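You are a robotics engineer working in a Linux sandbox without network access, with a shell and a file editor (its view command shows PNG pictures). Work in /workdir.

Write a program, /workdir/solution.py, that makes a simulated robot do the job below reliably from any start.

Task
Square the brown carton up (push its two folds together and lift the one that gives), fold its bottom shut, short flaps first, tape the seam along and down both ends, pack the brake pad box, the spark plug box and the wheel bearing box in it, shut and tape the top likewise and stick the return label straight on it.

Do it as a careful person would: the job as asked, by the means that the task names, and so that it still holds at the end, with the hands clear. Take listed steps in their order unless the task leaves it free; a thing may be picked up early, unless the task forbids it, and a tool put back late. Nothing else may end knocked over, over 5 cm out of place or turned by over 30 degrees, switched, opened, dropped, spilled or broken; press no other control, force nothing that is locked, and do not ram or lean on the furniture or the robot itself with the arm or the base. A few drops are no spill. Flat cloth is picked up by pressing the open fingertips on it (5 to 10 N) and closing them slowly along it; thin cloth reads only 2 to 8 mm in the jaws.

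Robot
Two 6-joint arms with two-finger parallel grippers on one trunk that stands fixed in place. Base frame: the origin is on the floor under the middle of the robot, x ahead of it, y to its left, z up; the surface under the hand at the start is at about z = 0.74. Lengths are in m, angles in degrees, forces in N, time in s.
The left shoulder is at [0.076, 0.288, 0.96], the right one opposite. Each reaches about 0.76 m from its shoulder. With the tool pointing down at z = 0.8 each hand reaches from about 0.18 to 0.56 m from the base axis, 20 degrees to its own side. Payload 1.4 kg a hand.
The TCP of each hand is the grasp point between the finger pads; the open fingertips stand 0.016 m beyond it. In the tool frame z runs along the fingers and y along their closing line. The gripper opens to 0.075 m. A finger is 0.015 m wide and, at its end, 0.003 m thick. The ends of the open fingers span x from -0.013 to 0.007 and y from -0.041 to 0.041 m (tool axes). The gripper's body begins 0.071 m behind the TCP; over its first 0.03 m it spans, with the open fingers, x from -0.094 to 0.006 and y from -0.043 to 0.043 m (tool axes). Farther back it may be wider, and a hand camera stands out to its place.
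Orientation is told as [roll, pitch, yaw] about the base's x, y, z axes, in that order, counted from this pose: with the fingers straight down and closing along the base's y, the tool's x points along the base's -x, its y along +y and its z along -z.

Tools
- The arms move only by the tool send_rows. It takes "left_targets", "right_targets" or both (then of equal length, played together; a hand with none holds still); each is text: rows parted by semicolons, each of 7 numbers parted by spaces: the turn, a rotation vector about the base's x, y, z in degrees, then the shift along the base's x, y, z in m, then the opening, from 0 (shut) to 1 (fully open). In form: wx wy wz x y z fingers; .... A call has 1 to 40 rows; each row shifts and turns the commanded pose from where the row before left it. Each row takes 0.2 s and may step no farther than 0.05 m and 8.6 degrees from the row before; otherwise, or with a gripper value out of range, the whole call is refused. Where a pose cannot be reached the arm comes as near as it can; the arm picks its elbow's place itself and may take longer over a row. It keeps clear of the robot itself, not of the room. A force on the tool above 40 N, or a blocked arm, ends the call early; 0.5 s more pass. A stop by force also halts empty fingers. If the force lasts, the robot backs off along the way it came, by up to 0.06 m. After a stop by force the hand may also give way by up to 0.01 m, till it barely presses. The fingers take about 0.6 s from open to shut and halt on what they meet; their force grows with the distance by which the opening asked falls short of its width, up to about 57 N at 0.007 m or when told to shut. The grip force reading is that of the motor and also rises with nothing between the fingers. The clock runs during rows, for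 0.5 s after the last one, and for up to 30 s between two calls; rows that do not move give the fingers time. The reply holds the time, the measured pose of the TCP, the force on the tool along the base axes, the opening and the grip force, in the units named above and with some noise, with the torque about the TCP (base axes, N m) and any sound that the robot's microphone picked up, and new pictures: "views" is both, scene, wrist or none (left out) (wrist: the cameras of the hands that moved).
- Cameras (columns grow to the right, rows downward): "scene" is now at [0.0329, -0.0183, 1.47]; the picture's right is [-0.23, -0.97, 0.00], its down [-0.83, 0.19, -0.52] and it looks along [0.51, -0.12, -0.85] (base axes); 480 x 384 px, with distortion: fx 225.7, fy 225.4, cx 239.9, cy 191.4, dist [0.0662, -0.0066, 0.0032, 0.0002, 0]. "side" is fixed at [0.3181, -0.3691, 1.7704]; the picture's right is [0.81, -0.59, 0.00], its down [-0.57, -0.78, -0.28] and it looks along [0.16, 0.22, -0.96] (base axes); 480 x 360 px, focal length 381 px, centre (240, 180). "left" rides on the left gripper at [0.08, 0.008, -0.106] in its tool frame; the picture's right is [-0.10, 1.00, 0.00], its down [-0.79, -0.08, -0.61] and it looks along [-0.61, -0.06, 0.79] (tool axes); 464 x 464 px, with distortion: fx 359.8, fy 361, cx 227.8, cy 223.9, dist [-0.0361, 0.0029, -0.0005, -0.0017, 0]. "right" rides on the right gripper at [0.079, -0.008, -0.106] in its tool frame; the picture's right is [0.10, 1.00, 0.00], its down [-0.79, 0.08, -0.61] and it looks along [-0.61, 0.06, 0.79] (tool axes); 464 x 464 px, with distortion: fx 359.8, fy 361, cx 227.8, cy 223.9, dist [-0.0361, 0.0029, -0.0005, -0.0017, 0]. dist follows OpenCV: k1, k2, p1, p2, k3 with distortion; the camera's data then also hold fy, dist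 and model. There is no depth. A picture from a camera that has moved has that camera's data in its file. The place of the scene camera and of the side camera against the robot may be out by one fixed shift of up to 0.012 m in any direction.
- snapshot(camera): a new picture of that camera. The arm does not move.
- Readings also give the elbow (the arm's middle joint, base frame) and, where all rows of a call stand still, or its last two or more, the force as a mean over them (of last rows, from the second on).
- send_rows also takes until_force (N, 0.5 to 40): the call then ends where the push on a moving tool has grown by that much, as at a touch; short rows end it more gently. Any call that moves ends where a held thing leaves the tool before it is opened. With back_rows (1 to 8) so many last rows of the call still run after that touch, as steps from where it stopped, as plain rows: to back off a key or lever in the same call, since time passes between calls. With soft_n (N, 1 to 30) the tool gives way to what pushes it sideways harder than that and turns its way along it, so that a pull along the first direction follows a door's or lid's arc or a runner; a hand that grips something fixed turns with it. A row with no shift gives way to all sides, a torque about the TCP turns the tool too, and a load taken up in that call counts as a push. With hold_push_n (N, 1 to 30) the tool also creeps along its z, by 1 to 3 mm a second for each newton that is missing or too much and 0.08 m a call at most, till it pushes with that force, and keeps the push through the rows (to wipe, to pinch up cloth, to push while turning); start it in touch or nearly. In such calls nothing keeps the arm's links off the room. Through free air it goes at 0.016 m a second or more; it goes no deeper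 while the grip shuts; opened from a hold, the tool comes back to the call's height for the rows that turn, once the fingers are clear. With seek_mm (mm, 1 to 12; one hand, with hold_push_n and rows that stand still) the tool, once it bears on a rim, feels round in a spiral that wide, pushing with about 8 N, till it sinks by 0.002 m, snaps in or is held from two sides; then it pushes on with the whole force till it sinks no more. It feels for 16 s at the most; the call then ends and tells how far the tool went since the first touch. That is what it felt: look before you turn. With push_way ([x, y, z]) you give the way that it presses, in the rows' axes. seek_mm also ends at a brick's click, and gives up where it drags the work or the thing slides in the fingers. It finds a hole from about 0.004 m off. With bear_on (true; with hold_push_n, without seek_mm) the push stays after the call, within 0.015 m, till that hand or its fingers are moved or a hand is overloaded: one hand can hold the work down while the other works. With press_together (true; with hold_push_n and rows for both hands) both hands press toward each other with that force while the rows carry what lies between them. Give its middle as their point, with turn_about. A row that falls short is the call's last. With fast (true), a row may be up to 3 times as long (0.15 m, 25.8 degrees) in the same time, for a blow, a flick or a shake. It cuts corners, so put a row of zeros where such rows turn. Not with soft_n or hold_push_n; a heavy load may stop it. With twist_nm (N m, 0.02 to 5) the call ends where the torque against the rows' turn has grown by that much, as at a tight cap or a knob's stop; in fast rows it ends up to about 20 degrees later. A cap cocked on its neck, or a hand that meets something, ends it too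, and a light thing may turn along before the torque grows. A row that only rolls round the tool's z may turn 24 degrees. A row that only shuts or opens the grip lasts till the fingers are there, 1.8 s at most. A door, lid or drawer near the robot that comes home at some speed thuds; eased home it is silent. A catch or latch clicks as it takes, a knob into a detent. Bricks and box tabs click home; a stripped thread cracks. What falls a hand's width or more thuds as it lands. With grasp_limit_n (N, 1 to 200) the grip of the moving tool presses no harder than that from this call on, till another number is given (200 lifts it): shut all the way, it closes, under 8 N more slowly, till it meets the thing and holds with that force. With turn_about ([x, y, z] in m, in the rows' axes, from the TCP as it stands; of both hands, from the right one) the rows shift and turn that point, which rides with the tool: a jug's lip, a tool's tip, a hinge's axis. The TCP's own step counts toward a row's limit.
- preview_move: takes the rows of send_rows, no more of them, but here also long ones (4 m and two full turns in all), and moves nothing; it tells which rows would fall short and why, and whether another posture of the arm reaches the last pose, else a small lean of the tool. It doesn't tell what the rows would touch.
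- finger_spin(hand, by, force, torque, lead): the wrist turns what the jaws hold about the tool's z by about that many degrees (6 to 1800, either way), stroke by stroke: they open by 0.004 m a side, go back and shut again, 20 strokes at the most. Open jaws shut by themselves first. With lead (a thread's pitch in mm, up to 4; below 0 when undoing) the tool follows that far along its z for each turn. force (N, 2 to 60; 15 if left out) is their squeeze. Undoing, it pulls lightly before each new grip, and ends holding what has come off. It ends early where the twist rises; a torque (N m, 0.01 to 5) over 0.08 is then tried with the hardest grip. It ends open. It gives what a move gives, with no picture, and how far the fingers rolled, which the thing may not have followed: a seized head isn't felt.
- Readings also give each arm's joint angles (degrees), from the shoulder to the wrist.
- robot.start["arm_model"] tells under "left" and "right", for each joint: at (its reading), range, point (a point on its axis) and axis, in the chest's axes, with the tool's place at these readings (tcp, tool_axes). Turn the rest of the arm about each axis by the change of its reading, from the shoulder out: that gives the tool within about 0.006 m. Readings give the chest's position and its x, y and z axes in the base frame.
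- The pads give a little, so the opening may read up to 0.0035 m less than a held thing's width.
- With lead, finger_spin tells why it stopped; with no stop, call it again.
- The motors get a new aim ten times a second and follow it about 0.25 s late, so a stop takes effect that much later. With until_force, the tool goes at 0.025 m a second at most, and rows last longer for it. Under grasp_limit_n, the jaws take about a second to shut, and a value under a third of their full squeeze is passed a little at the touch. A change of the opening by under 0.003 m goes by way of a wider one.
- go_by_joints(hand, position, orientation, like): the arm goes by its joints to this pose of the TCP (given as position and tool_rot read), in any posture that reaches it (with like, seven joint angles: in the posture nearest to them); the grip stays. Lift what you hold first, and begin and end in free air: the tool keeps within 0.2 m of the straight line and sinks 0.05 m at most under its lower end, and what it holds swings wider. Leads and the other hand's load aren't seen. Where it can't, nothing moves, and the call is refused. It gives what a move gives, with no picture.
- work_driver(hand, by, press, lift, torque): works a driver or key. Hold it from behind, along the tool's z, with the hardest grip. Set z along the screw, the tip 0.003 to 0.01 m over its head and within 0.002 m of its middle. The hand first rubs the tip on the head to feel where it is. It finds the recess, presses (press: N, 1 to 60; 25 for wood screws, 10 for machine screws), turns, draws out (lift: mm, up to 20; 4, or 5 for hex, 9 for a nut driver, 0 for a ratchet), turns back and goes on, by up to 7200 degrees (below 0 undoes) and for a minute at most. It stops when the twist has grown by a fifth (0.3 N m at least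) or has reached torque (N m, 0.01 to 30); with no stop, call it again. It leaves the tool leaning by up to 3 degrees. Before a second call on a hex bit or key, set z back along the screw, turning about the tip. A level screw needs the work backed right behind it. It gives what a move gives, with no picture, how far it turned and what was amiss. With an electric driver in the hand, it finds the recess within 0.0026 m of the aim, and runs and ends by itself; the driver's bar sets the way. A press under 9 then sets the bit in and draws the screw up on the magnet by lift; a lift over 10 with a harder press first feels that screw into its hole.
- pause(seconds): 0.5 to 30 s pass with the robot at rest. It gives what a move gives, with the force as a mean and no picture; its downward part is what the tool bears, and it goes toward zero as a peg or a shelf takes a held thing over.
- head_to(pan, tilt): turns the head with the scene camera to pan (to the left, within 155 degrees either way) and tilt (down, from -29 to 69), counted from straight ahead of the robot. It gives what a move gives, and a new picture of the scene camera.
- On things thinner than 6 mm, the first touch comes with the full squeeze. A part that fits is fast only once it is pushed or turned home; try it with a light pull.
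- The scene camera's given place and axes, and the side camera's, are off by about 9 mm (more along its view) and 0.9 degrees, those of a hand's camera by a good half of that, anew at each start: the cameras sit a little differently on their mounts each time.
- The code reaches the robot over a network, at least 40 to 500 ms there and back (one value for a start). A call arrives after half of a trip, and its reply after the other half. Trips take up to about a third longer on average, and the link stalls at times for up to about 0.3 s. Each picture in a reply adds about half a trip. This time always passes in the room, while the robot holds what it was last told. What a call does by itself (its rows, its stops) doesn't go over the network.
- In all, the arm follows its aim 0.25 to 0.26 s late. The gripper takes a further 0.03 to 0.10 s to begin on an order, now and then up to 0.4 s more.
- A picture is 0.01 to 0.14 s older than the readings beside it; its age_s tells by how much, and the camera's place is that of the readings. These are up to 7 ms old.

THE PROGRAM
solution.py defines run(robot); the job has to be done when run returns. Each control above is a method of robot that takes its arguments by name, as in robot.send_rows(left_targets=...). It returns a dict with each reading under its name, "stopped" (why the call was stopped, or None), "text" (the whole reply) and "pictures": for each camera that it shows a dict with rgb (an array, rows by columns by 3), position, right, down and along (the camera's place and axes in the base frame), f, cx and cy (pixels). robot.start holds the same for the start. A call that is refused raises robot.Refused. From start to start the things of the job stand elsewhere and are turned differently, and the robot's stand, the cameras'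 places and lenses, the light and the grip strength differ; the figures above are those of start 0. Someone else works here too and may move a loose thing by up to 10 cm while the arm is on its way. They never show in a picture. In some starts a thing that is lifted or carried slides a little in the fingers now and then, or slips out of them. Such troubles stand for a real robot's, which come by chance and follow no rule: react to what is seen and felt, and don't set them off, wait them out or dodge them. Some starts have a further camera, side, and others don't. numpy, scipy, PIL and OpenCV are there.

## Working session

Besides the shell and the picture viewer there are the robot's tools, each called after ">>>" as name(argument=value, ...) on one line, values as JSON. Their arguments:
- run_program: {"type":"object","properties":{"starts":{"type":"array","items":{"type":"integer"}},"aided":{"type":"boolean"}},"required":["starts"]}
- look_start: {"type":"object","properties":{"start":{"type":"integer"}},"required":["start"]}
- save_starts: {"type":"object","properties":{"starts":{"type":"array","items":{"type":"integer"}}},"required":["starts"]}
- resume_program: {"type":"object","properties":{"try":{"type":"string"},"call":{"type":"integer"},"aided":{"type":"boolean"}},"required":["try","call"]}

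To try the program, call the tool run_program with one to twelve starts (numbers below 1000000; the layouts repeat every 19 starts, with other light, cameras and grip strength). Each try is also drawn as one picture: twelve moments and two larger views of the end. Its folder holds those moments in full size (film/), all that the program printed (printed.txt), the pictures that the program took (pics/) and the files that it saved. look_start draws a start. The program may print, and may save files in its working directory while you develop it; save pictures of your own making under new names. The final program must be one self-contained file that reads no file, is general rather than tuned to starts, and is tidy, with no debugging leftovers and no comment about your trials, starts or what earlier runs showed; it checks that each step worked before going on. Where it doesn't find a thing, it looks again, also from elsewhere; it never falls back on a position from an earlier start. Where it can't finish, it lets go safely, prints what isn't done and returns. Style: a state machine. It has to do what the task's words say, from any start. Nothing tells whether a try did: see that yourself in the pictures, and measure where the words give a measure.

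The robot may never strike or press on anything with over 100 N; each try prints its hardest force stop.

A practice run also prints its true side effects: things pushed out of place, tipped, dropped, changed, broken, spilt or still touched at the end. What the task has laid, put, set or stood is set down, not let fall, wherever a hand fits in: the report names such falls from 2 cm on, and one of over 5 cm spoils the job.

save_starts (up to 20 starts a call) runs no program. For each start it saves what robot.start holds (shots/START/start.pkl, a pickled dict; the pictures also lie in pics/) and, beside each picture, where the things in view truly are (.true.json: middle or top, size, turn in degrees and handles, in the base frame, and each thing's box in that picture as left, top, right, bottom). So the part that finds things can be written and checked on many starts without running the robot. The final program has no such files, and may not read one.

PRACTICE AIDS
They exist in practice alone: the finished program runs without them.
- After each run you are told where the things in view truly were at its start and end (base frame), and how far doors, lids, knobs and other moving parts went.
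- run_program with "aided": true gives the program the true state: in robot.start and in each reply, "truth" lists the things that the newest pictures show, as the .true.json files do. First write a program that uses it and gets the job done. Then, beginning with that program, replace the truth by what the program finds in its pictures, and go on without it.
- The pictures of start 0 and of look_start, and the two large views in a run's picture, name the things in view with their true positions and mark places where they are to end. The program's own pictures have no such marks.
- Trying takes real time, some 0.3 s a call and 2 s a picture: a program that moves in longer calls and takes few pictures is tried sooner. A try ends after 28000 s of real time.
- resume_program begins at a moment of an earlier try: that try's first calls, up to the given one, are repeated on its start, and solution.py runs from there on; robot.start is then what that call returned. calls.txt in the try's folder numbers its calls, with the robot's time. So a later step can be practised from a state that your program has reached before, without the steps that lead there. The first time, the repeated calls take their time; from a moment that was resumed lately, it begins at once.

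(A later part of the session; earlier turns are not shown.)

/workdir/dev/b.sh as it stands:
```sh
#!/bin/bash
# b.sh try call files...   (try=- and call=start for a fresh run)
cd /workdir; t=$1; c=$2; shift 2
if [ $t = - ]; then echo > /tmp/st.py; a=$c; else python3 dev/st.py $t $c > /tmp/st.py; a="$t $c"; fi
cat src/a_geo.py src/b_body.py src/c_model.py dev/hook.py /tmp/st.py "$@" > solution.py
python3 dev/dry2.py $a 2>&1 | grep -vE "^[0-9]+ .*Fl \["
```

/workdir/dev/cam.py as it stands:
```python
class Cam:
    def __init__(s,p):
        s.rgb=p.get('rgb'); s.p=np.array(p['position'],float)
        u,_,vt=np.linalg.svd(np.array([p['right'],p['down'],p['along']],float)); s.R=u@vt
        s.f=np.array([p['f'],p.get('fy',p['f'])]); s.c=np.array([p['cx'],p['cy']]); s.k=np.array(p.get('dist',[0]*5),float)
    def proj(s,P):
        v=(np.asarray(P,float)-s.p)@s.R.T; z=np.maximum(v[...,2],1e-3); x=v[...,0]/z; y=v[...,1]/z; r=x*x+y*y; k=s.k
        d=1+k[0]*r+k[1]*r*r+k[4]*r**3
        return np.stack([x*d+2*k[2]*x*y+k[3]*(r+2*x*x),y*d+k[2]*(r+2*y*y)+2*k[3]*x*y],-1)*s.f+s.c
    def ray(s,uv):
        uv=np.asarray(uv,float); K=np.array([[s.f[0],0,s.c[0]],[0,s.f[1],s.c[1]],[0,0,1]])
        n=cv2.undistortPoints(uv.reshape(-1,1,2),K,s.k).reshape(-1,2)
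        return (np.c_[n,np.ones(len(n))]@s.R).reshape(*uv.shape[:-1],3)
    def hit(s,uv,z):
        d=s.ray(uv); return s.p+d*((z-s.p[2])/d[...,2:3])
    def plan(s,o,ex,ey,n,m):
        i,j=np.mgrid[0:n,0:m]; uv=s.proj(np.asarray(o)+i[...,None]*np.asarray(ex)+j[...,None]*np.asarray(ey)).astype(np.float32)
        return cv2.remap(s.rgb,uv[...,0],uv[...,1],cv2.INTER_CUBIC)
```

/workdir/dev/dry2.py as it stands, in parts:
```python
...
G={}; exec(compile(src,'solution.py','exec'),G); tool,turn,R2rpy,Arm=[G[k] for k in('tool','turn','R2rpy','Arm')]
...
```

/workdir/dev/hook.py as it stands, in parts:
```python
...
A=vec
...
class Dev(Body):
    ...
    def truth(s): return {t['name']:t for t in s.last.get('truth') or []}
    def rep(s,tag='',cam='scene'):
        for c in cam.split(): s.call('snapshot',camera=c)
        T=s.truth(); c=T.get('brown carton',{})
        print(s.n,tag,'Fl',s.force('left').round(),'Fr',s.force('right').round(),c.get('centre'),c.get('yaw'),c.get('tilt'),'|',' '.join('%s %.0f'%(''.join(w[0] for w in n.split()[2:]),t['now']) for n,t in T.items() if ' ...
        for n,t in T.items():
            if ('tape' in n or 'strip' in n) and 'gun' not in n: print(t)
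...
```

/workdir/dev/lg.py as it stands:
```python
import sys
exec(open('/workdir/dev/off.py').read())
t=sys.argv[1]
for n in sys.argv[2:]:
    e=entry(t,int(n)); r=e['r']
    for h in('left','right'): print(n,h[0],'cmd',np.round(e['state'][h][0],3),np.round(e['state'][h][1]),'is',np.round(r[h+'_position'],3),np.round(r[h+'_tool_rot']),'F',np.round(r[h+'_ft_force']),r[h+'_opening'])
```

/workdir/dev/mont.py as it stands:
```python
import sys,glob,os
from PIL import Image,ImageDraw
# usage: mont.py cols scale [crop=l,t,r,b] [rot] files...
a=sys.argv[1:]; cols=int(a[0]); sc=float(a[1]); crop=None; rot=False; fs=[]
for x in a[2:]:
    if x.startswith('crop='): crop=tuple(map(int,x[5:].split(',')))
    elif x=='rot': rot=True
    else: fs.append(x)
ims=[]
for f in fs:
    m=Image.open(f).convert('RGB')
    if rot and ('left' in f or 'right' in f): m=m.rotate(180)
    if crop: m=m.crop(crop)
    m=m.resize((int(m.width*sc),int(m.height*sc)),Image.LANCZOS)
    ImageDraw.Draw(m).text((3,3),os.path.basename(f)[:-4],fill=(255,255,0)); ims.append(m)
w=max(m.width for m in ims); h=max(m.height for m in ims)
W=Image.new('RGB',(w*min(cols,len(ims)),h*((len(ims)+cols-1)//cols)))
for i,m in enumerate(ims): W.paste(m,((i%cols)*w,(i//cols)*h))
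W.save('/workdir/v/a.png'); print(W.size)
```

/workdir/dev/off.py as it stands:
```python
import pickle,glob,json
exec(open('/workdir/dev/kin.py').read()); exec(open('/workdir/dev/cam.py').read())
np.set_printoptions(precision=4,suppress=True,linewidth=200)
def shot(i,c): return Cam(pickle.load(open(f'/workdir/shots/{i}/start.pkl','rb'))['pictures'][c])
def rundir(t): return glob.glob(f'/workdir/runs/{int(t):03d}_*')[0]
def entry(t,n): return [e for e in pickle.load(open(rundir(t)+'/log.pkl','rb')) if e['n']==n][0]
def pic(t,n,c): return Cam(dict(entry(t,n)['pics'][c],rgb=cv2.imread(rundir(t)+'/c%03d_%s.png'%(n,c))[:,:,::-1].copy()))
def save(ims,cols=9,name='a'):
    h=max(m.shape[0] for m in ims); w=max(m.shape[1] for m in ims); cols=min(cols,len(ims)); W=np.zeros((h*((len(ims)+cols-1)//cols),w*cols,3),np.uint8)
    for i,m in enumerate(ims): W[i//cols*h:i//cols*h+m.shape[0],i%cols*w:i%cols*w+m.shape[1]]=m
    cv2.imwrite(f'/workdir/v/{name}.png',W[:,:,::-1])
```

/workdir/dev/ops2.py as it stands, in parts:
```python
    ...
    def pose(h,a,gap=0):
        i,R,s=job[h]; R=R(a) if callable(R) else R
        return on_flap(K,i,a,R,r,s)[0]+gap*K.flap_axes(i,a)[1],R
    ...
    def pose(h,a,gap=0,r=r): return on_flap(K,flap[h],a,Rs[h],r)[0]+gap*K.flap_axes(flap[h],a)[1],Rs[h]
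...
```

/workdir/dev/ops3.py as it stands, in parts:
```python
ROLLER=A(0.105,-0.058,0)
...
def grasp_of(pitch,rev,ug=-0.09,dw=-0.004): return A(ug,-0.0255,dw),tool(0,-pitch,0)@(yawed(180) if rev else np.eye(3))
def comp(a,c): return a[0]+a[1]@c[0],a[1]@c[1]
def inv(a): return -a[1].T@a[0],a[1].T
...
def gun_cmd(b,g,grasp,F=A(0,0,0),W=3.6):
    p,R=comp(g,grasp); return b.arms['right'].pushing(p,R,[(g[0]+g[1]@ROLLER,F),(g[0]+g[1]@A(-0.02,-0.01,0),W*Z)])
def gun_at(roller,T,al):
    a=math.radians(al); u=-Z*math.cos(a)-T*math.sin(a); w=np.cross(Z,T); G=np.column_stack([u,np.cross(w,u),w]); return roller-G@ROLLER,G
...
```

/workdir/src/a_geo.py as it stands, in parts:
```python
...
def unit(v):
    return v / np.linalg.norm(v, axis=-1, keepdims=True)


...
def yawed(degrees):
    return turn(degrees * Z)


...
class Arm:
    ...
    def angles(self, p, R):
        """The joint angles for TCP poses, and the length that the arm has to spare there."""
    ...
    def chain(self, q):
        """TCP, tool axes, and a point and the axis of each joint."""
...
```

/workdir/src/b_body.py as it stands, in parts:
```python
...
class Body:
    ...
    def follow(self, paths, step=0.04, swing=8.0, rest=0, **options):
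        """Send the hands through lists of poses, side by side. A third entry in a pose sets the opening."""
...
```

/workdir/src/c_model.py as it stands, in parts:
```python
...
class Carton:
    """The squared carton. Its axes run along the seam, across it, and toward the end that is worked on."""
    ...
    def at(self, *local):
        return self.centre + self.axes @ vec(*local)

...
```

```bash
cd /workdir; d=runs/033_start14; python3 dev/mont.py 3 1.0 rot $d/c175_scene.png $d/c176_left.png $d/c177_side.png
```

```text
(1440, 464)
```

View /workdir/v/a.png

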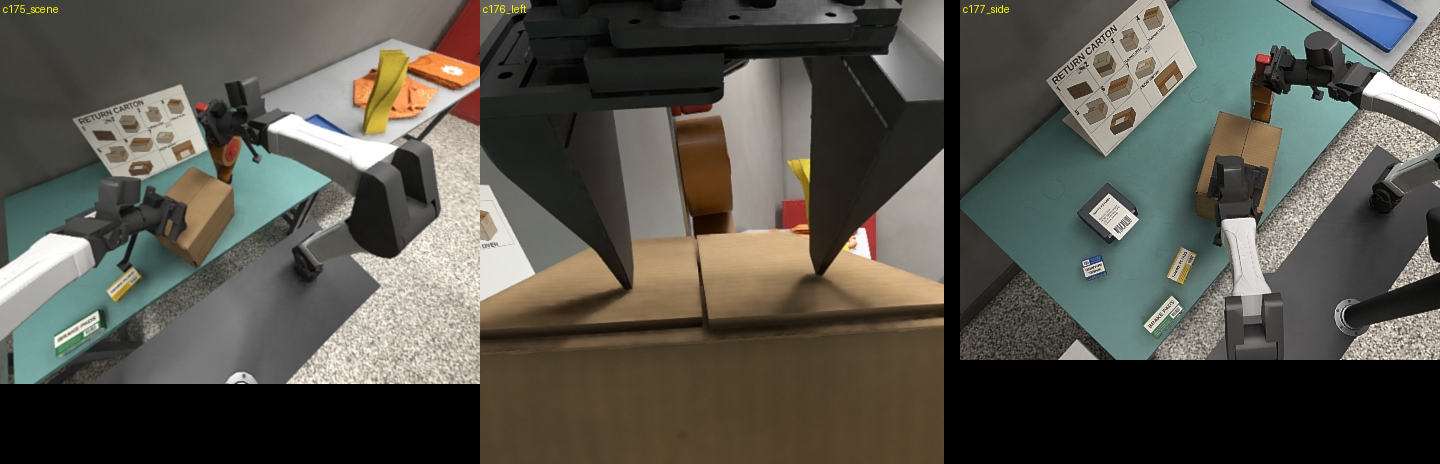

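```bash
cd /workdir
cat >> dev/ops3.py <<'E'
def gun_true(b,K):
    t=b.truth().get('red tape gun')
    if not t: return ''
    c=A(*t['centre']); hd=A(*t['handles'][0]); T=K.axes[:,0]; d=c-hd
    al=math.degrees(math.atan2(-d@T,-d[2]))+10.3; o,G=gun_at(0*Z,T,al); ro=c-G@A(-0.0365,-0.0085,0)+G@ROLLER
    lat=(c-K.centre)@K.axes[:,1]+(d@K.axes[:,1])*1.45
    return 'al %.0f roller s %.4f lat %.4f z %.4f'%(al,(ro-K.centre)@T,lat,ro[2]-K.centre[2]-0.053)
def news(b):
    for n,t in b.truth().items():
        if not any(k in n for k in('brown carton','box','label','red tape gun')): print('   NEW',t)
    t=b.truth().get('red tape gun',{}); x={k:v for k,v in t.items() if k not in('name','centre','size','yaw','tilt','foot_top_z','handles','box')}
    if x: print('   gun',x)
E
cat > dev/y3.py <<'E'
def exp(b):
    K=Carton(A(0.4075,-0.12,0.876),yawed(115),(90,90,90,90)); r=grasp_of(20,True); T=K.axes[:,0]
    def go(s,z,al,F,cams='side'):
        b.follow({'right':gun_cmd(b,gun_at(K.at(s,0,0.053+z),T,al),r,F)},step=0.01,swing=3); txt=b.last.get('text','')
        if 'sound' in txt: print([l for l in txt.split('\n') if 'sound' in l])
        b.rep('',cams); print('      ',gun_true(b,K)); news(b)
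    go(-0.15,-0.05,20,0*T); go(-0.134,-0.05,20,4*T); go(-0.134,-0.05,20,8*T); go(-0.134,-0.025,20,8*T); go(-0.134,0,20,6*T,'side left')
    go(-0.122,0.012,20,-5*Z+3*T,'side left'); go(-0.10,0.012,20,-8*Z,'side left'); go(-0.06,0.012,20,-8*Z,'side left scene')
E
dev/b.sh 033 177 dev/ops.py dev/ops2.py dev/ops3.py dev/y3.py | grep BAD
```

```text
(no output)
```

>>> resume_program(try="033_start14", call=177, aided=true)

```text
start 14: the program ran to its end; ended at 274 s after 21 calls; force stops 0; side effects: rt carton back bottom is still touched; rt carton front bottom is still touched; rt gun is still touched; picture: runs/034_start14/film.png
truly, at the start (base frame, m): brown carton middle [0.46, -0.06, 0.742], turned -90.0 degrees; brake pad box middle [0.321, 0.267, 0.757], turned -93.0 degrees; brown carton inside top [0.415, -0.06, 0.828], turned -90.0 degrees; spark plug box middle [0.365, 0.119, 0.753], turned -65.0 degrees; wheel bearing box middle [0.545, 0.323, 0.752], turned 61.0 degrees; return label middle [0.585, 0.19, 0.815], turned -90.0 degrees; brown carton front bottom flap middle [0.366, -0.06, 0.742], turned to 0.0 degrees (shut 90.0, open 0.0); brown carton left bottom flap middle [0.37, -0.025, 0.749], turned to 0.0 degrees (shut 90.0, open 0.0); brown carton back bottom flap middle [0.366, -0.23, 0.752], turned to 0.0 degrees (shut 90.0, open 0.0); brown carton left wall middle [0.46, -0.025, 0.749], turned to 2.0 degrees (shut 90.0, open 0.0); brown carton back wall middle [0.46, -0.23, 0.752], turned to 178.0 degrees (shut 90.0, open 0.0); brown carton left top flap middle [0.55, -0.025, 0.749], turned to 0.0 degrees (shut 90.0, open 0.0); brown carton front top flap middle [0.554, -0.06, 0.742], turned to 0.0 degrees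 (shut 90.0, open 0.0); label feeder middle [0.611, 0.19, 0.777], turned -90.0 degrees; brown carton back top flap middle [0.554, -0.23, 0.752], turned to 0.0 degrees (shut 90.0, open 0.0)
truly, at the end (base frame, m): brown carton middle [0.328, -0.154, 0.876], turned -65.0 degrees; brake pad box middle [0.313, 0.295, 0.757], turned -92.0 degrees; brown carton inside top [0.407, -0.117, 0.921], turned -65.0 degrees; spark plug box middle [0.365, 0.164, 0.753], turned -75.0 degrees; wheel bearing box middle [0.545, 0.323, 0.752], turned 61.0 degrees; return label middle [0.585, 0.19, 0.815], turned -90.0 degrees; brown carton left bottom flap middle [0.373, -0.049, 0.92], turned to 94.4 degrees (shut 90.0, open 0.0); red tape gun middle [0.416, -0.236, 1.052], turned -92.0 degrees; brown carton left wall middle [0.356, -0.009, 0.876], turned to 87.7 degrees (shut 90.0, open 0.0); brown carton front bottom flap middle [0.367, -0.135, 0.927], turned to 89.6 degrees (shut 90.0, open 0.0); brown carton back bottom flap middle [0.449, -0.104, 0.927], turned to 90.5 degrees (shut 90.0, open 0.0); brown carton back wall middle [0.488, -0.086, 0.876], turned to 92.3 degrees (shut 90.0, open 0.0); brown carton left top flap middle [0.356, -0.009, 0.786], turned to -0.5 degrees (shut 90.0, open 0.0); brown carton right bottom flap middle [0.443, -0.19, 0.918], turned to 97.3 degrees (shut 90.0, open 0.0); brown carton front top flap middle [0.328, -0.154, 0.783], turned to -0.1 degrees (shut 90.0, open 0.0); brown carton right wall middle [0.46, -0.23, 0.876], turned to 87.7 degrees (shut 90.0, open 0.0)
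truly, parts that move: brown carton front bottom flap turns from 90 (shut) to 0 (open) degrees: 0 at the start, 0 to 89.6 on the way, 89.6 at the end; brown carton left bottom flap turns from 90 (shut) to 0 (open) degrees: 0 at the start, 0 to 94.4 on the way, 94.4 at the end; brown carton back bottom flap turns from 90 (shut) to 0 (open) degrees: 0 at the start, 0 to 90.5 on the way, 90.5 at the end; brown carton left wall turns from 90 (shut) to 0 (open) degrees: 2 at the start, 2 to 87.7 on the way, 87.7 at the end; brown carton back wall turns from 90 (shut) to 0 (open) degrees: 178 at the start, 92.3 to 178 on the way, 92.3 at the end; brown carton left top flap turns from 90 (shut) to 0 (open) degrees: 0 at the start, -0.5 to 0 on the way, -0.5 at the end; brown carton front top flap turns from 90 (shut) to 0 (open) degrees: 0 at the start, -0.2 to 0.6 on the way, -0.1 at the end; brown carton back top flap turns from 90 (shut) to 0 (open) degrees: 0 at the start, 0 to 2 on the way, 1.9 at the end
179  Fl [-3.  5. 17.] Fr [ 2. -0. -4.] [0.328, -0.154, 0.876] -65.0 90 | lbf 94 lw 88 fbf 90 bbf 90 rbf 97
       al 37 roller s -0.1934 lat 0.0224 z -0.0558
181  Fl [-3.  6. 20.] Fr [ 6. -5. -2.] [0.328, -0.154, 0.876] -65.0 90 | lbf 94 lw 88 fbf 90 bbf 90 rbf 97
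       al 39 roller s -0.1934 lat 0.0240 z -0.0511
183  Fl [-4.  5. 19.] Fr [ 4. -8. -4.] [0.328, -0.154, 0.876] -65.0 90 | lbf 94 lw 88 fbf 90 bbf 90 rbf 97
       al 39 roller s -0.1929 lat 0.0249 z -0.0511
185  Fl [-4.  5. 20.] Fr [ 4. -7. -7.] [0.328, -0.154, 0.876] -65.0 90 | lbf 94 lw 88 fbf 90 bbf 90 rbf 97
       al 39 roller s -0.1916 lat 0.0254 z -0.0431
188  Fl [-4.  5. 18.] Fr [ 2. -5. -6.] [0.328, -0.154, 0.876] -65.0 90 | lbf 94 lw 88 fbf 90 bbf 90 rbf 97
       al 39 roller s -0.1899 lat 0.0219 z -0.0119
191  Fl [-3.  4. 19.] Fr [ 2. -6. -5.] [0.328, -0.154, 0.876] -65.0 90 | lbf 94 lw 88 fbf 90 bbf 90 rbf 97
       al 41 roller s -0.1889 lat 0.0459 z -0.0164
194  Fl [-4.  5. 18.] Fr [ 2. -6. -4.] [0.328, -0.154, 0.876] -65.0 90 | lbf 94 lw 88 fbf 90 bbf 90 rbf 97
       al 45 roller s -0.1914 lat 0.0638 z -0.0159
198  Fl [-3.  5. 19.] Fr [ 3. -8. -5.] [0.328, -0.154, 0.876] -65.0 90 | lbf 94 lw 88 fbf 90 bbf 90 rbf 97 rw 88
       al 51 roller s -0.1875 lat 0.0772 z -0.0045
```

```bash
cd /workdir; d=runs/034_start14; python3 - <<'E'
exec(open('/workdir/dev/off.py').read())
ims=[cv2.resize(pic(34,n,'side').rgb[30:190,230:390],None,fx=2.5,fy=2.5,interpolation=cv2.INTER_CUBIC) for n in(179,183,190,196)]
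ims+=[cv2.resize(pic(34,n,'left').rgb[::-1,::-1][90:290,140:340],None,fx=2,fy=2,interpolation=cv2.INTER_CUBIC) for n in(188,191,194,197)]
save(ims,4)
E
sed -i 's/-d\[2\]))+10.3/-d[2]))-10.3/' dev/ops3.py; python3 dev/lg.py 34 179 181 183 188 191 194 198 | grep ' r '
```

```text
179 r cmd [ 0.467 -0.221  1.105] [-60. -64.  80.] is [ 0.46  -0.224  1.064] [-41. -61.  64.] F [ 2. -0. -4.] 0.0218
181 r cmd [ 0.451 -0.185  1.098] [-50. -68.  75.] is [ 0.456 -0.216  1.065] [-44. -60.  64.] F [ 6. -5. -2.] 0.0218
183 r cmd [ 0.441 -0.163  1.091] [-36. -71.  66.] is [ 0.455 -0.215  1.065] [-44. -61.  64.] F [ 4. -8. -4.] 0.0218
188 r cmd [ 0.445 -0.174  1.145] [-44. -70.  71.] is [ 0.454 -0.212  1.105] [-43. -60.  64.] F [ 2. -5. -6.] 0.0218
191 r cmd [ 0.438 -0.18   1.12 ] [-35. -63.  61.] is [ 0.444 -0.21   1.097] [-40. -56.  62.] F [ 2. -6. -5.] 0.0218
194 r cmd [ 0.429 -0.178  1.1  ] [-36. -57.  59.] is [ 0.434 -0.204  1.088] [-41. -51.  61.] F [ 2. -6. -4.] 0.0218
198 r cmd [ 0.413 -0.142  1.102] [-38. -57.  61.] is [ 0.419 -0.187  1.087] [-46. -46.  63.] F [ 3. -8. -5.] 0.0219
```

View /workdir/v/a.png

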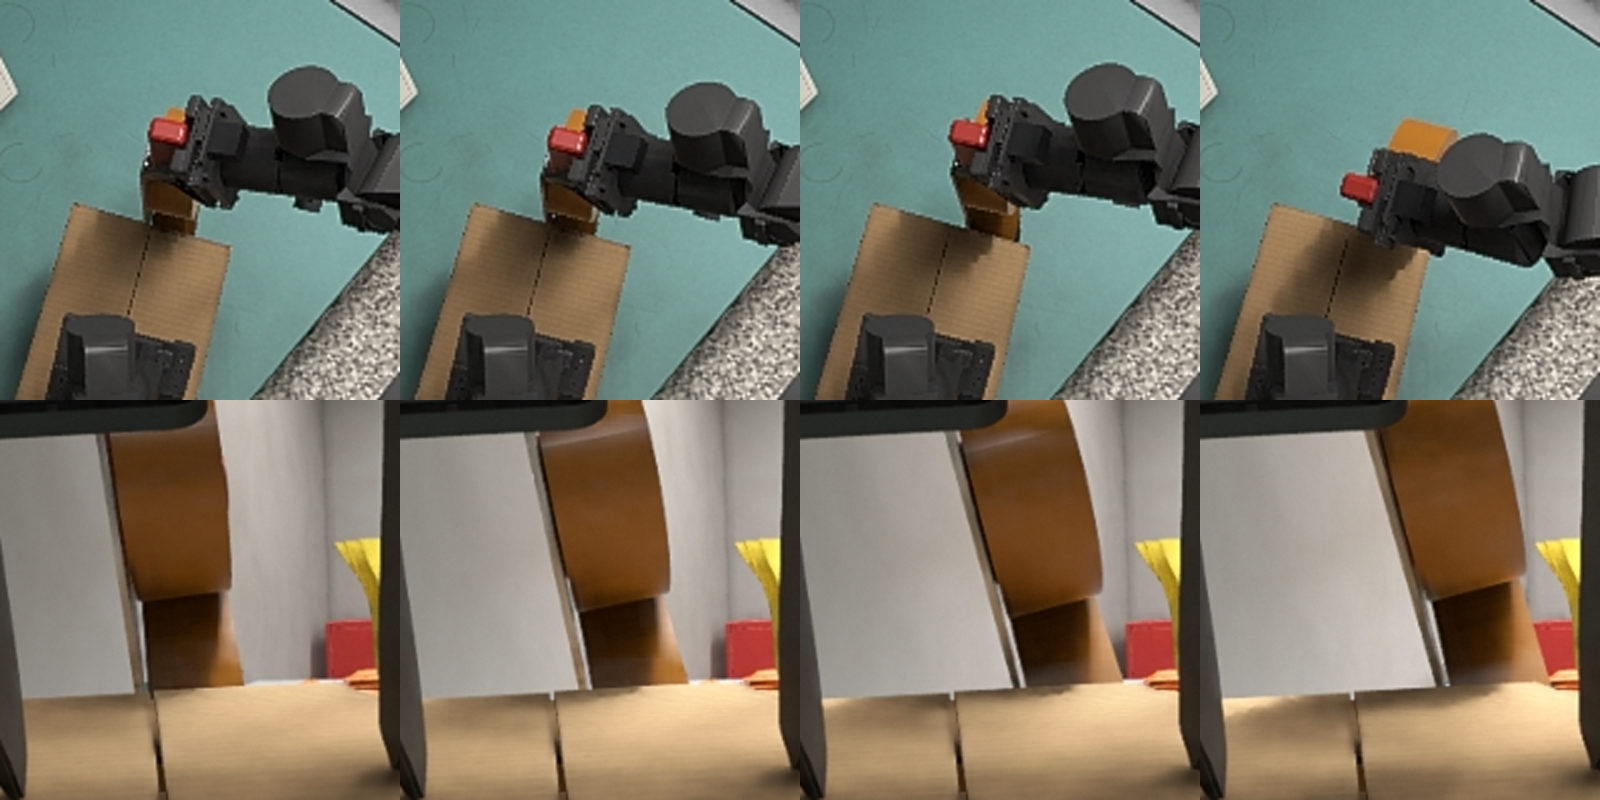

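```bash
cd /workdir; cat >> dev/ops3.py <<'E'
class Taper:
    def __init__(s,b,K,grasp): s.b,s.K,s.grasp,s.lag=b,K,grasp,np.zeros(6)
    def now(s):
        g=comp(s.b.pose('right'),inv(s.grasp)); return g[0]+g[1]@ROLLER,g[1]
    def go(s,st,z,al,F=None,n=1,lat=0,gain=0.7):
        b,K,arm=s.b,s.K,s.b.arms['right']; T=K.axes[:,0]; ro=K.at(st,lat,0.053+z); F=0*T if F is None else F
        for _ in range(n):
            q=arm.angles(*gun_cmd(b,gun_at(ro,T,al),s.grasp,F))[0]
            b.follow({'right':arm.chain(q+s.lag)[:2]},step=0.012,swing=4)
            want=ro
            if F.any(): want=ro+unit(F)*((s.now()[0]-ro)@unit(F))
            s.lag+=gain*(arm.angles(*comp(gun_at(want,T,al),s.grasp))[0]-arm.angles(*b.pose('right'))[0])
    def say(s,cams='side'):
        b,K=s.b,s.K; txt=b.last.get('text','')
        for k,v in b.last.items():
            if 'sound' in k or 'hear' in k: print('   ',k,v)
        r,G=s.now(); b.rep('',cams); print('      read',(K.axes.T@(r-K.centre)-0.053*Z).round(4),'w',(K.axes.T@G[:,2]).round(2),'|',gun_true(b,K)); news(b)
E
cat > dev/y3.py <<'E'
def exp(b):
    K=Carton(A(0.4075,-0.12,0.876),yawed(115),(90,90,90,90)); r=grasp_of(20,True); T=K.axes[:,0]; t=Taper(b,K,r)
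    t.go(-0.16,-0.045,10,n=4); t.say()
    t.go(-0.134,-0.045,10,6*T,2); t.say()
    for z in(-0.03,-0.015,0): t.go(-0.134,z,10,6*T); t.say()
    t.go(-0.131,0.009,10,6*unit(T-Z),2); t.say('side left')
    t.go(-0.12,0.012,12,-6*Z,2); t.say('side left')
    for s in(-0.1,-0.08,-0.06): t.go(s,0.012,15,-7*Z); t.say('side left')
E
dev/b.sh 033 177 dev/ops.py dev/ops2.py dev/ops3.py dev/y3.py | grep BAD
```

```text
(no output)
```

>>> resume_program(try="033_start14", call=177, aided=true)

```text
start 14: the program ran to its end; ended at 283 s after 31 calls; force stops 0; side effects: rt carton back bottom is still touched; rt carton front bottom is still touched; rt gun is still touched; picture: runs/035_start14/film.png
truly, at the start (base frame, m): brown carton middle [0.46, -0.06, 0.742], turned -90.0 degrees; brake pad box middle [0.321, 0.267, 0.757], turned -93.0 degrees; brown carton inside top [0.415, -0.06, 0.828], turned -90.0 degrees; spark plug box middle [0.365, 0.119, 0.753], turned -65.0 degrees; wheel bearing box middle [0.545, 0.323, 0.752], turned 61.0 degrees; return label middle [0.585, 0.19, 0.815], turned -90.0 degrees; brown carton front bottom flap middle [0.366, -0.06, 0.742], turned to 0.0 degrees (shut 90.0, open 0.0); brown carton left bottom flap middle [0.37, -0.025, 0.749], turned to 0.0 degrees (shut 90.0, open 0.0); brown carton back bottom flap middle [0.366, -0.23, 0.752], turned to 0.0 degrees (shut 90.0, open 0.0); brown carton left wall middle [0.46, -0.025, 0.749], turned to 2.0 degrees (shut 90.0, open 0.0); brown carton back wall middle [0.46, -0.23, 0.752], turned to 178.0 degrees (shut 90.0, open 0.0); brown carton left top flap middle [0.55, -0.025, 0.749], turned to 0.0 degrees (shut 90.0, open 0.0); brown carton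 front top flap middle [0.554, -0.06, 0.742], turned to 0.0 degrees (shut 90.0, open 0.0); label feeder middle [0.611, 0.19, 0.777], turned -90.0 degrees; brown carton back top flap middle [0.554, -0.23, 0.752], turned to 0.0 degrees (shut 90.0, open 0.0)
truly, at the end (base frame, m): brown carton middle [0.332, -0.148, 0.88], turned -64.0 degrees; brake pad box middle [0.313, 0.295, 0.757], turned -92.0 degrees; brown carton inside top [0.409, -0.108, 0.924], turned -64.0 degrees; spark plug box middle [0.365, 0.164, 0.753], turned -75.0 degrees; wheel bearing box middle [0.545, 0.323, 0.752], turned 61.0 degrees; return label middle [0.585, 0.19, 0.815], turned -90.0 degrees; brown carton left bottom flap middle [0.375, -0.041, 0.921], turned to 94.4 degrees (shut 90.0, open 0.0); red tape gun middle [0.44, -0.239, 1.03], turned -79.0 degrees; brown carton left wall middle [0.358, -0.003, 0.876], turned to 87.7 degrees (shut 90.0, open 0.0); brown carton front bottom flap middle [0.37, -0.127, 0.93], turned to 90.4 degrees (shut 90.0, open 0.0); brown carton back bottom flap middle [0.451, -0.095, 0.93], turned to 90.5 degrees (shut 90.0, open 0.0); brown carton right bottom flap middle [0.446, -0.182, 0.924], turned to 97.3 degrees (shut 90.0, open 0.0); brown carton back wall middle [0.491, -0.078, 0.88], turned to 92.3 degrees (shut 90.0, open 0.0); brown carton left top flap middle [0.359, -0.005, 0.786], turned to -0.5 degrees (shut 90.0, open 0.0); brown carton right wall middle [0.464, -0.222, 0.884], turned to 87.7 degrees (shut 90.0, open 0.0); brown carton front top flap middle [0.331, -0.151, 0.786], turned to -2.8 degrees (shut 90.0, open 0.0)
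truly, parts that move: brown carton front bottom flap turns from 90 (shut) to 0 (open) degrees: 0 at the start, 0 to 90.4 on the way, 90.4 at the end; brown carton left bottom flap turns from 90 (shut) to 0 (open) degrees: 0 at the start, 0 to 94.4 on the way, 94.4 at the end; brown carton back bottom flap turns from 90 (shut) to 0 (open) degrees: 0 at the start, 0 to 90.5 on the way, 90.5 at the end; brown carton left wall turns from 90 (shut) to 0 (open) degrees: 2 at the start, 2 to 87.7 on the way, 87.7 at the end; brown carton back wall turns from 90 (shut) to 0 (open) degrees: 178 at the start, 92.3 to 178 on the way, 92.3 at the end; brown carton left top flap turns from 90 (shut) to 0 (open) degrees: 0 at the start, -0.5 to 0 on the way, -0.5 at the end; brown carton front top flap turns from 90 (shut) to 0 (open) degrees: 0 at the start, -2.8 to 0.5 on the way, -2.8 at the end; brown carton back top flap turns from 90 (shut) to 0 (open) degrees: 0 at the start, 0 to 0 on the way, 0 at the end
182  Fl [-4.  5. 19.] Fr [ 1. -0. -2.] [0.328, -0.154, 0.876] -65.0 90 | lbf 94 lw 88 fbf 90 bbf 90 rbf 97 rw 88
      read [-0.16   -0.0011 -0.0438] w [ 0.  1. -0.] | al 8 roller s -0.1505 lat 0.0107 z -0.0448
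185  Fl [-3.  4. 18.] Fr [ 5. -5. -3.] [0.328, -0.154, 0.876] -65.0 90 | lbf 94 lw 88 fbf 90 bbf 90 rbf 97 rw 88
      read [-0.1385 -0.0015 -0.0496] w [-0.  1.  0.] | al 8 roller s -0.1369 lat 0.0137 z -0.0512
187  Fl [-4.  5. 19.] Fr [ 3. -6. -6.] [0.329, -0.154, 0.876] -65.0 90 | lbf 94 lw 88 fbf 90 bbf 90 rbf 97 rw 88
      read [-0.1384  0.0008 -0.0409] w [-0.  1.  0.] | al 9 roller s -0.1367 lat 0.0142 z -0.0424
189  Fl [-4.  5. 20.] Fr [ 2. -5. -7.] [0.329, -0.154, 0.876] -65.0 90 | lbf 94 lw 88 fbf 90 bbf 90 rbf 97 rw 88
      read [-0.1382  0.0004 -0.0174] w [-0.  1.  0.] | al 9 roller s -0.1367 lat 0.0142 z -0.0194
    heard snap, rip
191  Fl [-3.  4. 17.] Fr [ 2. -4. -3.] [0.329, -0.154, 0.876] -65.0 90 | lbf 94 lw 88 fbf 90 bbf 90 rbf 97 rw 88
      read [-0.1339 -0.0032  0.006 ] w [-0.    1.   -0.02] | al 7 roller s -0.1257 lat 0.0072 z 0.0103
195  Fl [-4.  4. 18.] Fr [1. 0. 6.] [0.33, -0.153, 0.876] -65.0 90 | lbf 94 lw 88 fbf 90 bbf 90 rbf 97 rw 88
      read [-0.0827 -0.0059  0.0097] w [-0.04  1.   -0.03] | al 4 roller s -0.0777 lat 0.0032 z 0.0115
199  Fl [-4.  4. 18.] Fr [ 1. -1. -3.] [0.33, -0.153, 0.876] -65.0 90 | lbf 94 lw 88 fbf 90 bbf 90 rbf 97 rw 88
      read [-0.1438  0.0324 -0.0497] w [0.06 0.99 0.1 ] | al 15 roller s -0.1370 lat 0.0446 z -0.0494
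202  Fl [-3.  4. 17.] Fr [ 3. -5. -2.] [0.33, -0.153, 0.876] -65.0 90 | lbf 94 lw 88 fbf 90 bbf 90 rbf 97 rw 88
      read [-0.1411  0.0214 -0.0553] w [0.08 0.99 0.07] | al 18 roller s -0.1381 lat 0.0397 z -0.0579
205  Fl [-3.  5. 19.] Fr [ 6. -9. -2.] [0.331, -0.153, 0.876] -65.0 90 | lbf 94 lw 88 fbf 90 bbf 90 rbf 97 rw 88
      read [-0.1383  0.0187 -0.0553] w [0.12 0.99 0.03] | al 20 roller s -0.1367 lat 0.0418 z -0.0569
208  Fl [-5.  8. 21.] Fr [  7. -14.  -3.] [0.332, -0.148, 0.88] -64.0 90 | lbf 94 lw 88 fbf 90 bbf 90 rbf 97 rw 88 ftf -3
      read [-0.1246  0.0147 -0.0481] w [0.12 0.99 0.01] | al 24 roller s -0.1350 lat 0.0382 z -0.0483
```

```bash
cd /workdir && ls runs | tail -5 && ls runs/035*/ && ls runs/035*/pics | tail -40 && cat dev/y3.py && cat dev/ops3.py
```

```text
031_start14
032_start14
033_start14
034_start14
035_start14
c182_side.png
c185_side.png
c187_side.png
c189_side.png
c191_side.png
c194_side.png
c195_left.png
c198_side.png
c199_left.png
c201_side.png
c202_left.png
c204_side.png
c205_left.png
c207_side.png
c208_left.png
calls.txt
film
film.png
log.pkl
pics
printed.txt
solution.py
223_side.json
223_side.png
228_side.json
228_side.png
231_side.json
231_side.png
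233_side.json
233_side.png
235_side.json
235_side.png
237_side.json
237_side.png
241_side.json
241_side.png
242_left.json
242_left.png
245_side.json
245_side.png
246_left.json
246_left.png
248_side.json
248_side.png
249_left.json
249_left.png
251_side.json
251_side.png
252_left.json
252_left.png
254_side.json
254_side.png
255_left.json
255_left.png
def exp(b):
    K=Carton(A(0.4075,-0.12,0.876),yawed(115),(90,90,90,90)); r=grasp_of(20,True); T=K.axes[:,0]; t=Taper(b,K,r)
    t.go(-0.16,-0.045,10,n=4); t.say()
    t.go(-0.134,-0.045,10,6*T,2); t.say()
    for z in(-0.03,-0.015,0): t.go(-0.134,z,10,6*T); t.say()
    t.go(-0.131,0.009,10,6*unit(T-Z),2); t.say('side left')
    t.go(-0.12,0.012,12,-6*Z,2); t.say('side left')
    for s in(-0.1,-0.08,-0.06): t.go(s,0.012,15,-7*Z); t.say('side left')
ROLLER=A(0.105,-0.058,0)
GUN_SPHERES=np.array([(0.03*math.cos(a),0.03*math.sin(a),0,0.033) for a in np.arange(6)*math.pi/3]+[(0.105,-0.058,w,0.013) for w in(-0.015,0.015)]+[(0.07,-0.035,0,0.028)]+[(u,-0.0255,0,0.017) for u in(-0.12,-0.145,-0.172)])
def true_gun(b,guess):
    if 'dry' in sys.argv[0] or 'red tape gun' not in b.truth(): return guess
    t=b.truth()['red tape gun']; G=yawed(t['yaw']); return A(*t['centre'])-G@A(-0.0365,-0.0085,0),G
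def grasp_of(pitch,rev,ug=-0.09,dw=-0.004): return A(ug,-0.0255,dw),tool(0,-pitch,0)@(yawed(180) if rev else np.eye(3))
def comp(a,c): return a[0]+a[1]@c[0],a[1]@c[1]
def inv(a): return -a[1].T@a[0],a[1].T
def gun_blocks(g): return [Block(g[0]+g[1]@A(0.03,-0.005,0),g[1],A(0.087,0.062,0.029)),Block(g[0]+g[1]@A(-0.125,-0.0255,0),g[1],A(0.063,0.011,0.017))]
def take_gun(b,g,grasp,blocks):
    p,R=comp(g,grasp); b.grip('right',0.75); b.travel('right',(p+0.06*Z,R),blocks+gun_blocks(g)); b.track([{'right':(p+0.03*Z,R)},{'right':(p,R)},{'right':(p,R)}],step=0.02)
    print('at',b.pose('right')[0]-p); b.grip('right',0); b.follow({'right':b.aim['right']},rest=2); print('width',b.width('right'))
def gun_cmd(b,g,grasp,F=A(0,0,0),W=3.6):
    p,R=comp(g,grasp); return b.arms['right'].pushing(p,R,[(g[0]+g[1]@ROLLER,F),(g[0]+g[1]@A(-0.02,-0.01,0),W*Z)])
def gun_at(roller,T,al):
    a=math.radians(al); u=-Z*math.cos(a)-T*math.sin(a); w=np.cross(Z,T); G=np.column_stack([u,np.cross(w,u),w]); return roller-G@ROLLER,G
def load_gun(b,grasp):
    o,G=inv(grasp); b.load['right']=np.c_[o+GUN_SPHERES[:,:3]@G.T,GUN_SPHERES[:,3]]
def hold_pose(b,K,s,dz,F,lat=0,tilt=45):
    R=across(K,0,tilt); t=K.at(s,lat,HEIGHT/2+0.004+dz); return b.arms['left'].pushing(behind(t,R),R,[(t,-F*Z)])
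def show(b,*keys):
    for n,t in b.truth().items():
        if any(k in n for k in keys): print('   ',{k:v for k,v in t.items() if k not in('box','size','foot_top_z')})
def gun_true(b,K):
    t=b.truth().get('red tape gun')
    if not t: return ''
    c=A(*t['centre']); hd=A(*t['handles'][0]); T=K.axes[:,0]; d=c-hd
    al=math.degrees(math.atan2(-d@T,-d[2]))-10.3; o,G=gun_at(0*Z,T,al); ro=c-G@A(-0.0365,-0.0085,0)+G@ROLLER
    lat=(c-K.centre)@K.axes[:,1]+(d@K.axes[:,1])*1.45
    return 'al %.0f roller s %.4f lat %.4f z %.4f'%(al,(ro-K.centre)@T,lat,ro[2]-K.centre[2]-0.053)
def news(b):
    for n,t in b.truth().items():
        if not any(k in n for k in('brown carton','box','label','red tape gun')): print('   NEW',t)
    t=b.truth().get('red tape gun',{}); x={k:v for k,v in t.items() if k not in('name','centre','size','yaw','tilt','foot_top_z','handles','box')}
    if x: print('   gun',x)
class Taper:
    def __init__(s,b,K,grasp): s.b,s.K,s.grasp,s.lag=b,K,grasp,np.zeros(6)
    def now(s):
        g=comp(s.b.pose('right'),inv(s.grasp)); return g[0]+g[1]@ROLLER,g[1]
    def go(s,st,z,al,F=None,n=1,lat=0,gain=0.7):
        b,K,arm=s.b,s.K,s.b.arms['right']; T=K.axes[:,0]; ro=K.at(st,lat,0.053+z); F=0*T if F is None else F
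        for _ in range(n):
            q=arm.angles(*gun_cmd(b,gun_at(ro,T,al),s.grasp,F))[0]
            b.follow({'right':arm.chain(q+s.lag)[:2]},step=0.012,swing=4)
            want=ro
            if F.any(): want=ro+unit(F)*((s.now()[0]-ro)@unit(F))
            s.lag+=gain*(arm.angles(*comp(gun_at(want,T,al),s.grasp))[0]-arm.angles(*b.pose('right'))[0])
    def say(s,cams='side'):
        b,K=s.b,s.K; txt=b.last.get('text','')
        for k,v in b.last.items():
            if 'sound' in k or 'hear' in k: print('   ',k,v)
        r,G=s.now(); b.rep('',cams); print('      read',(K.axes.T@(r-K.centre)-0.053*Z).round(4),'w',(K.axes.T@G[:,2]).round(2),'|',gun_true(b,K)); news(b)
```

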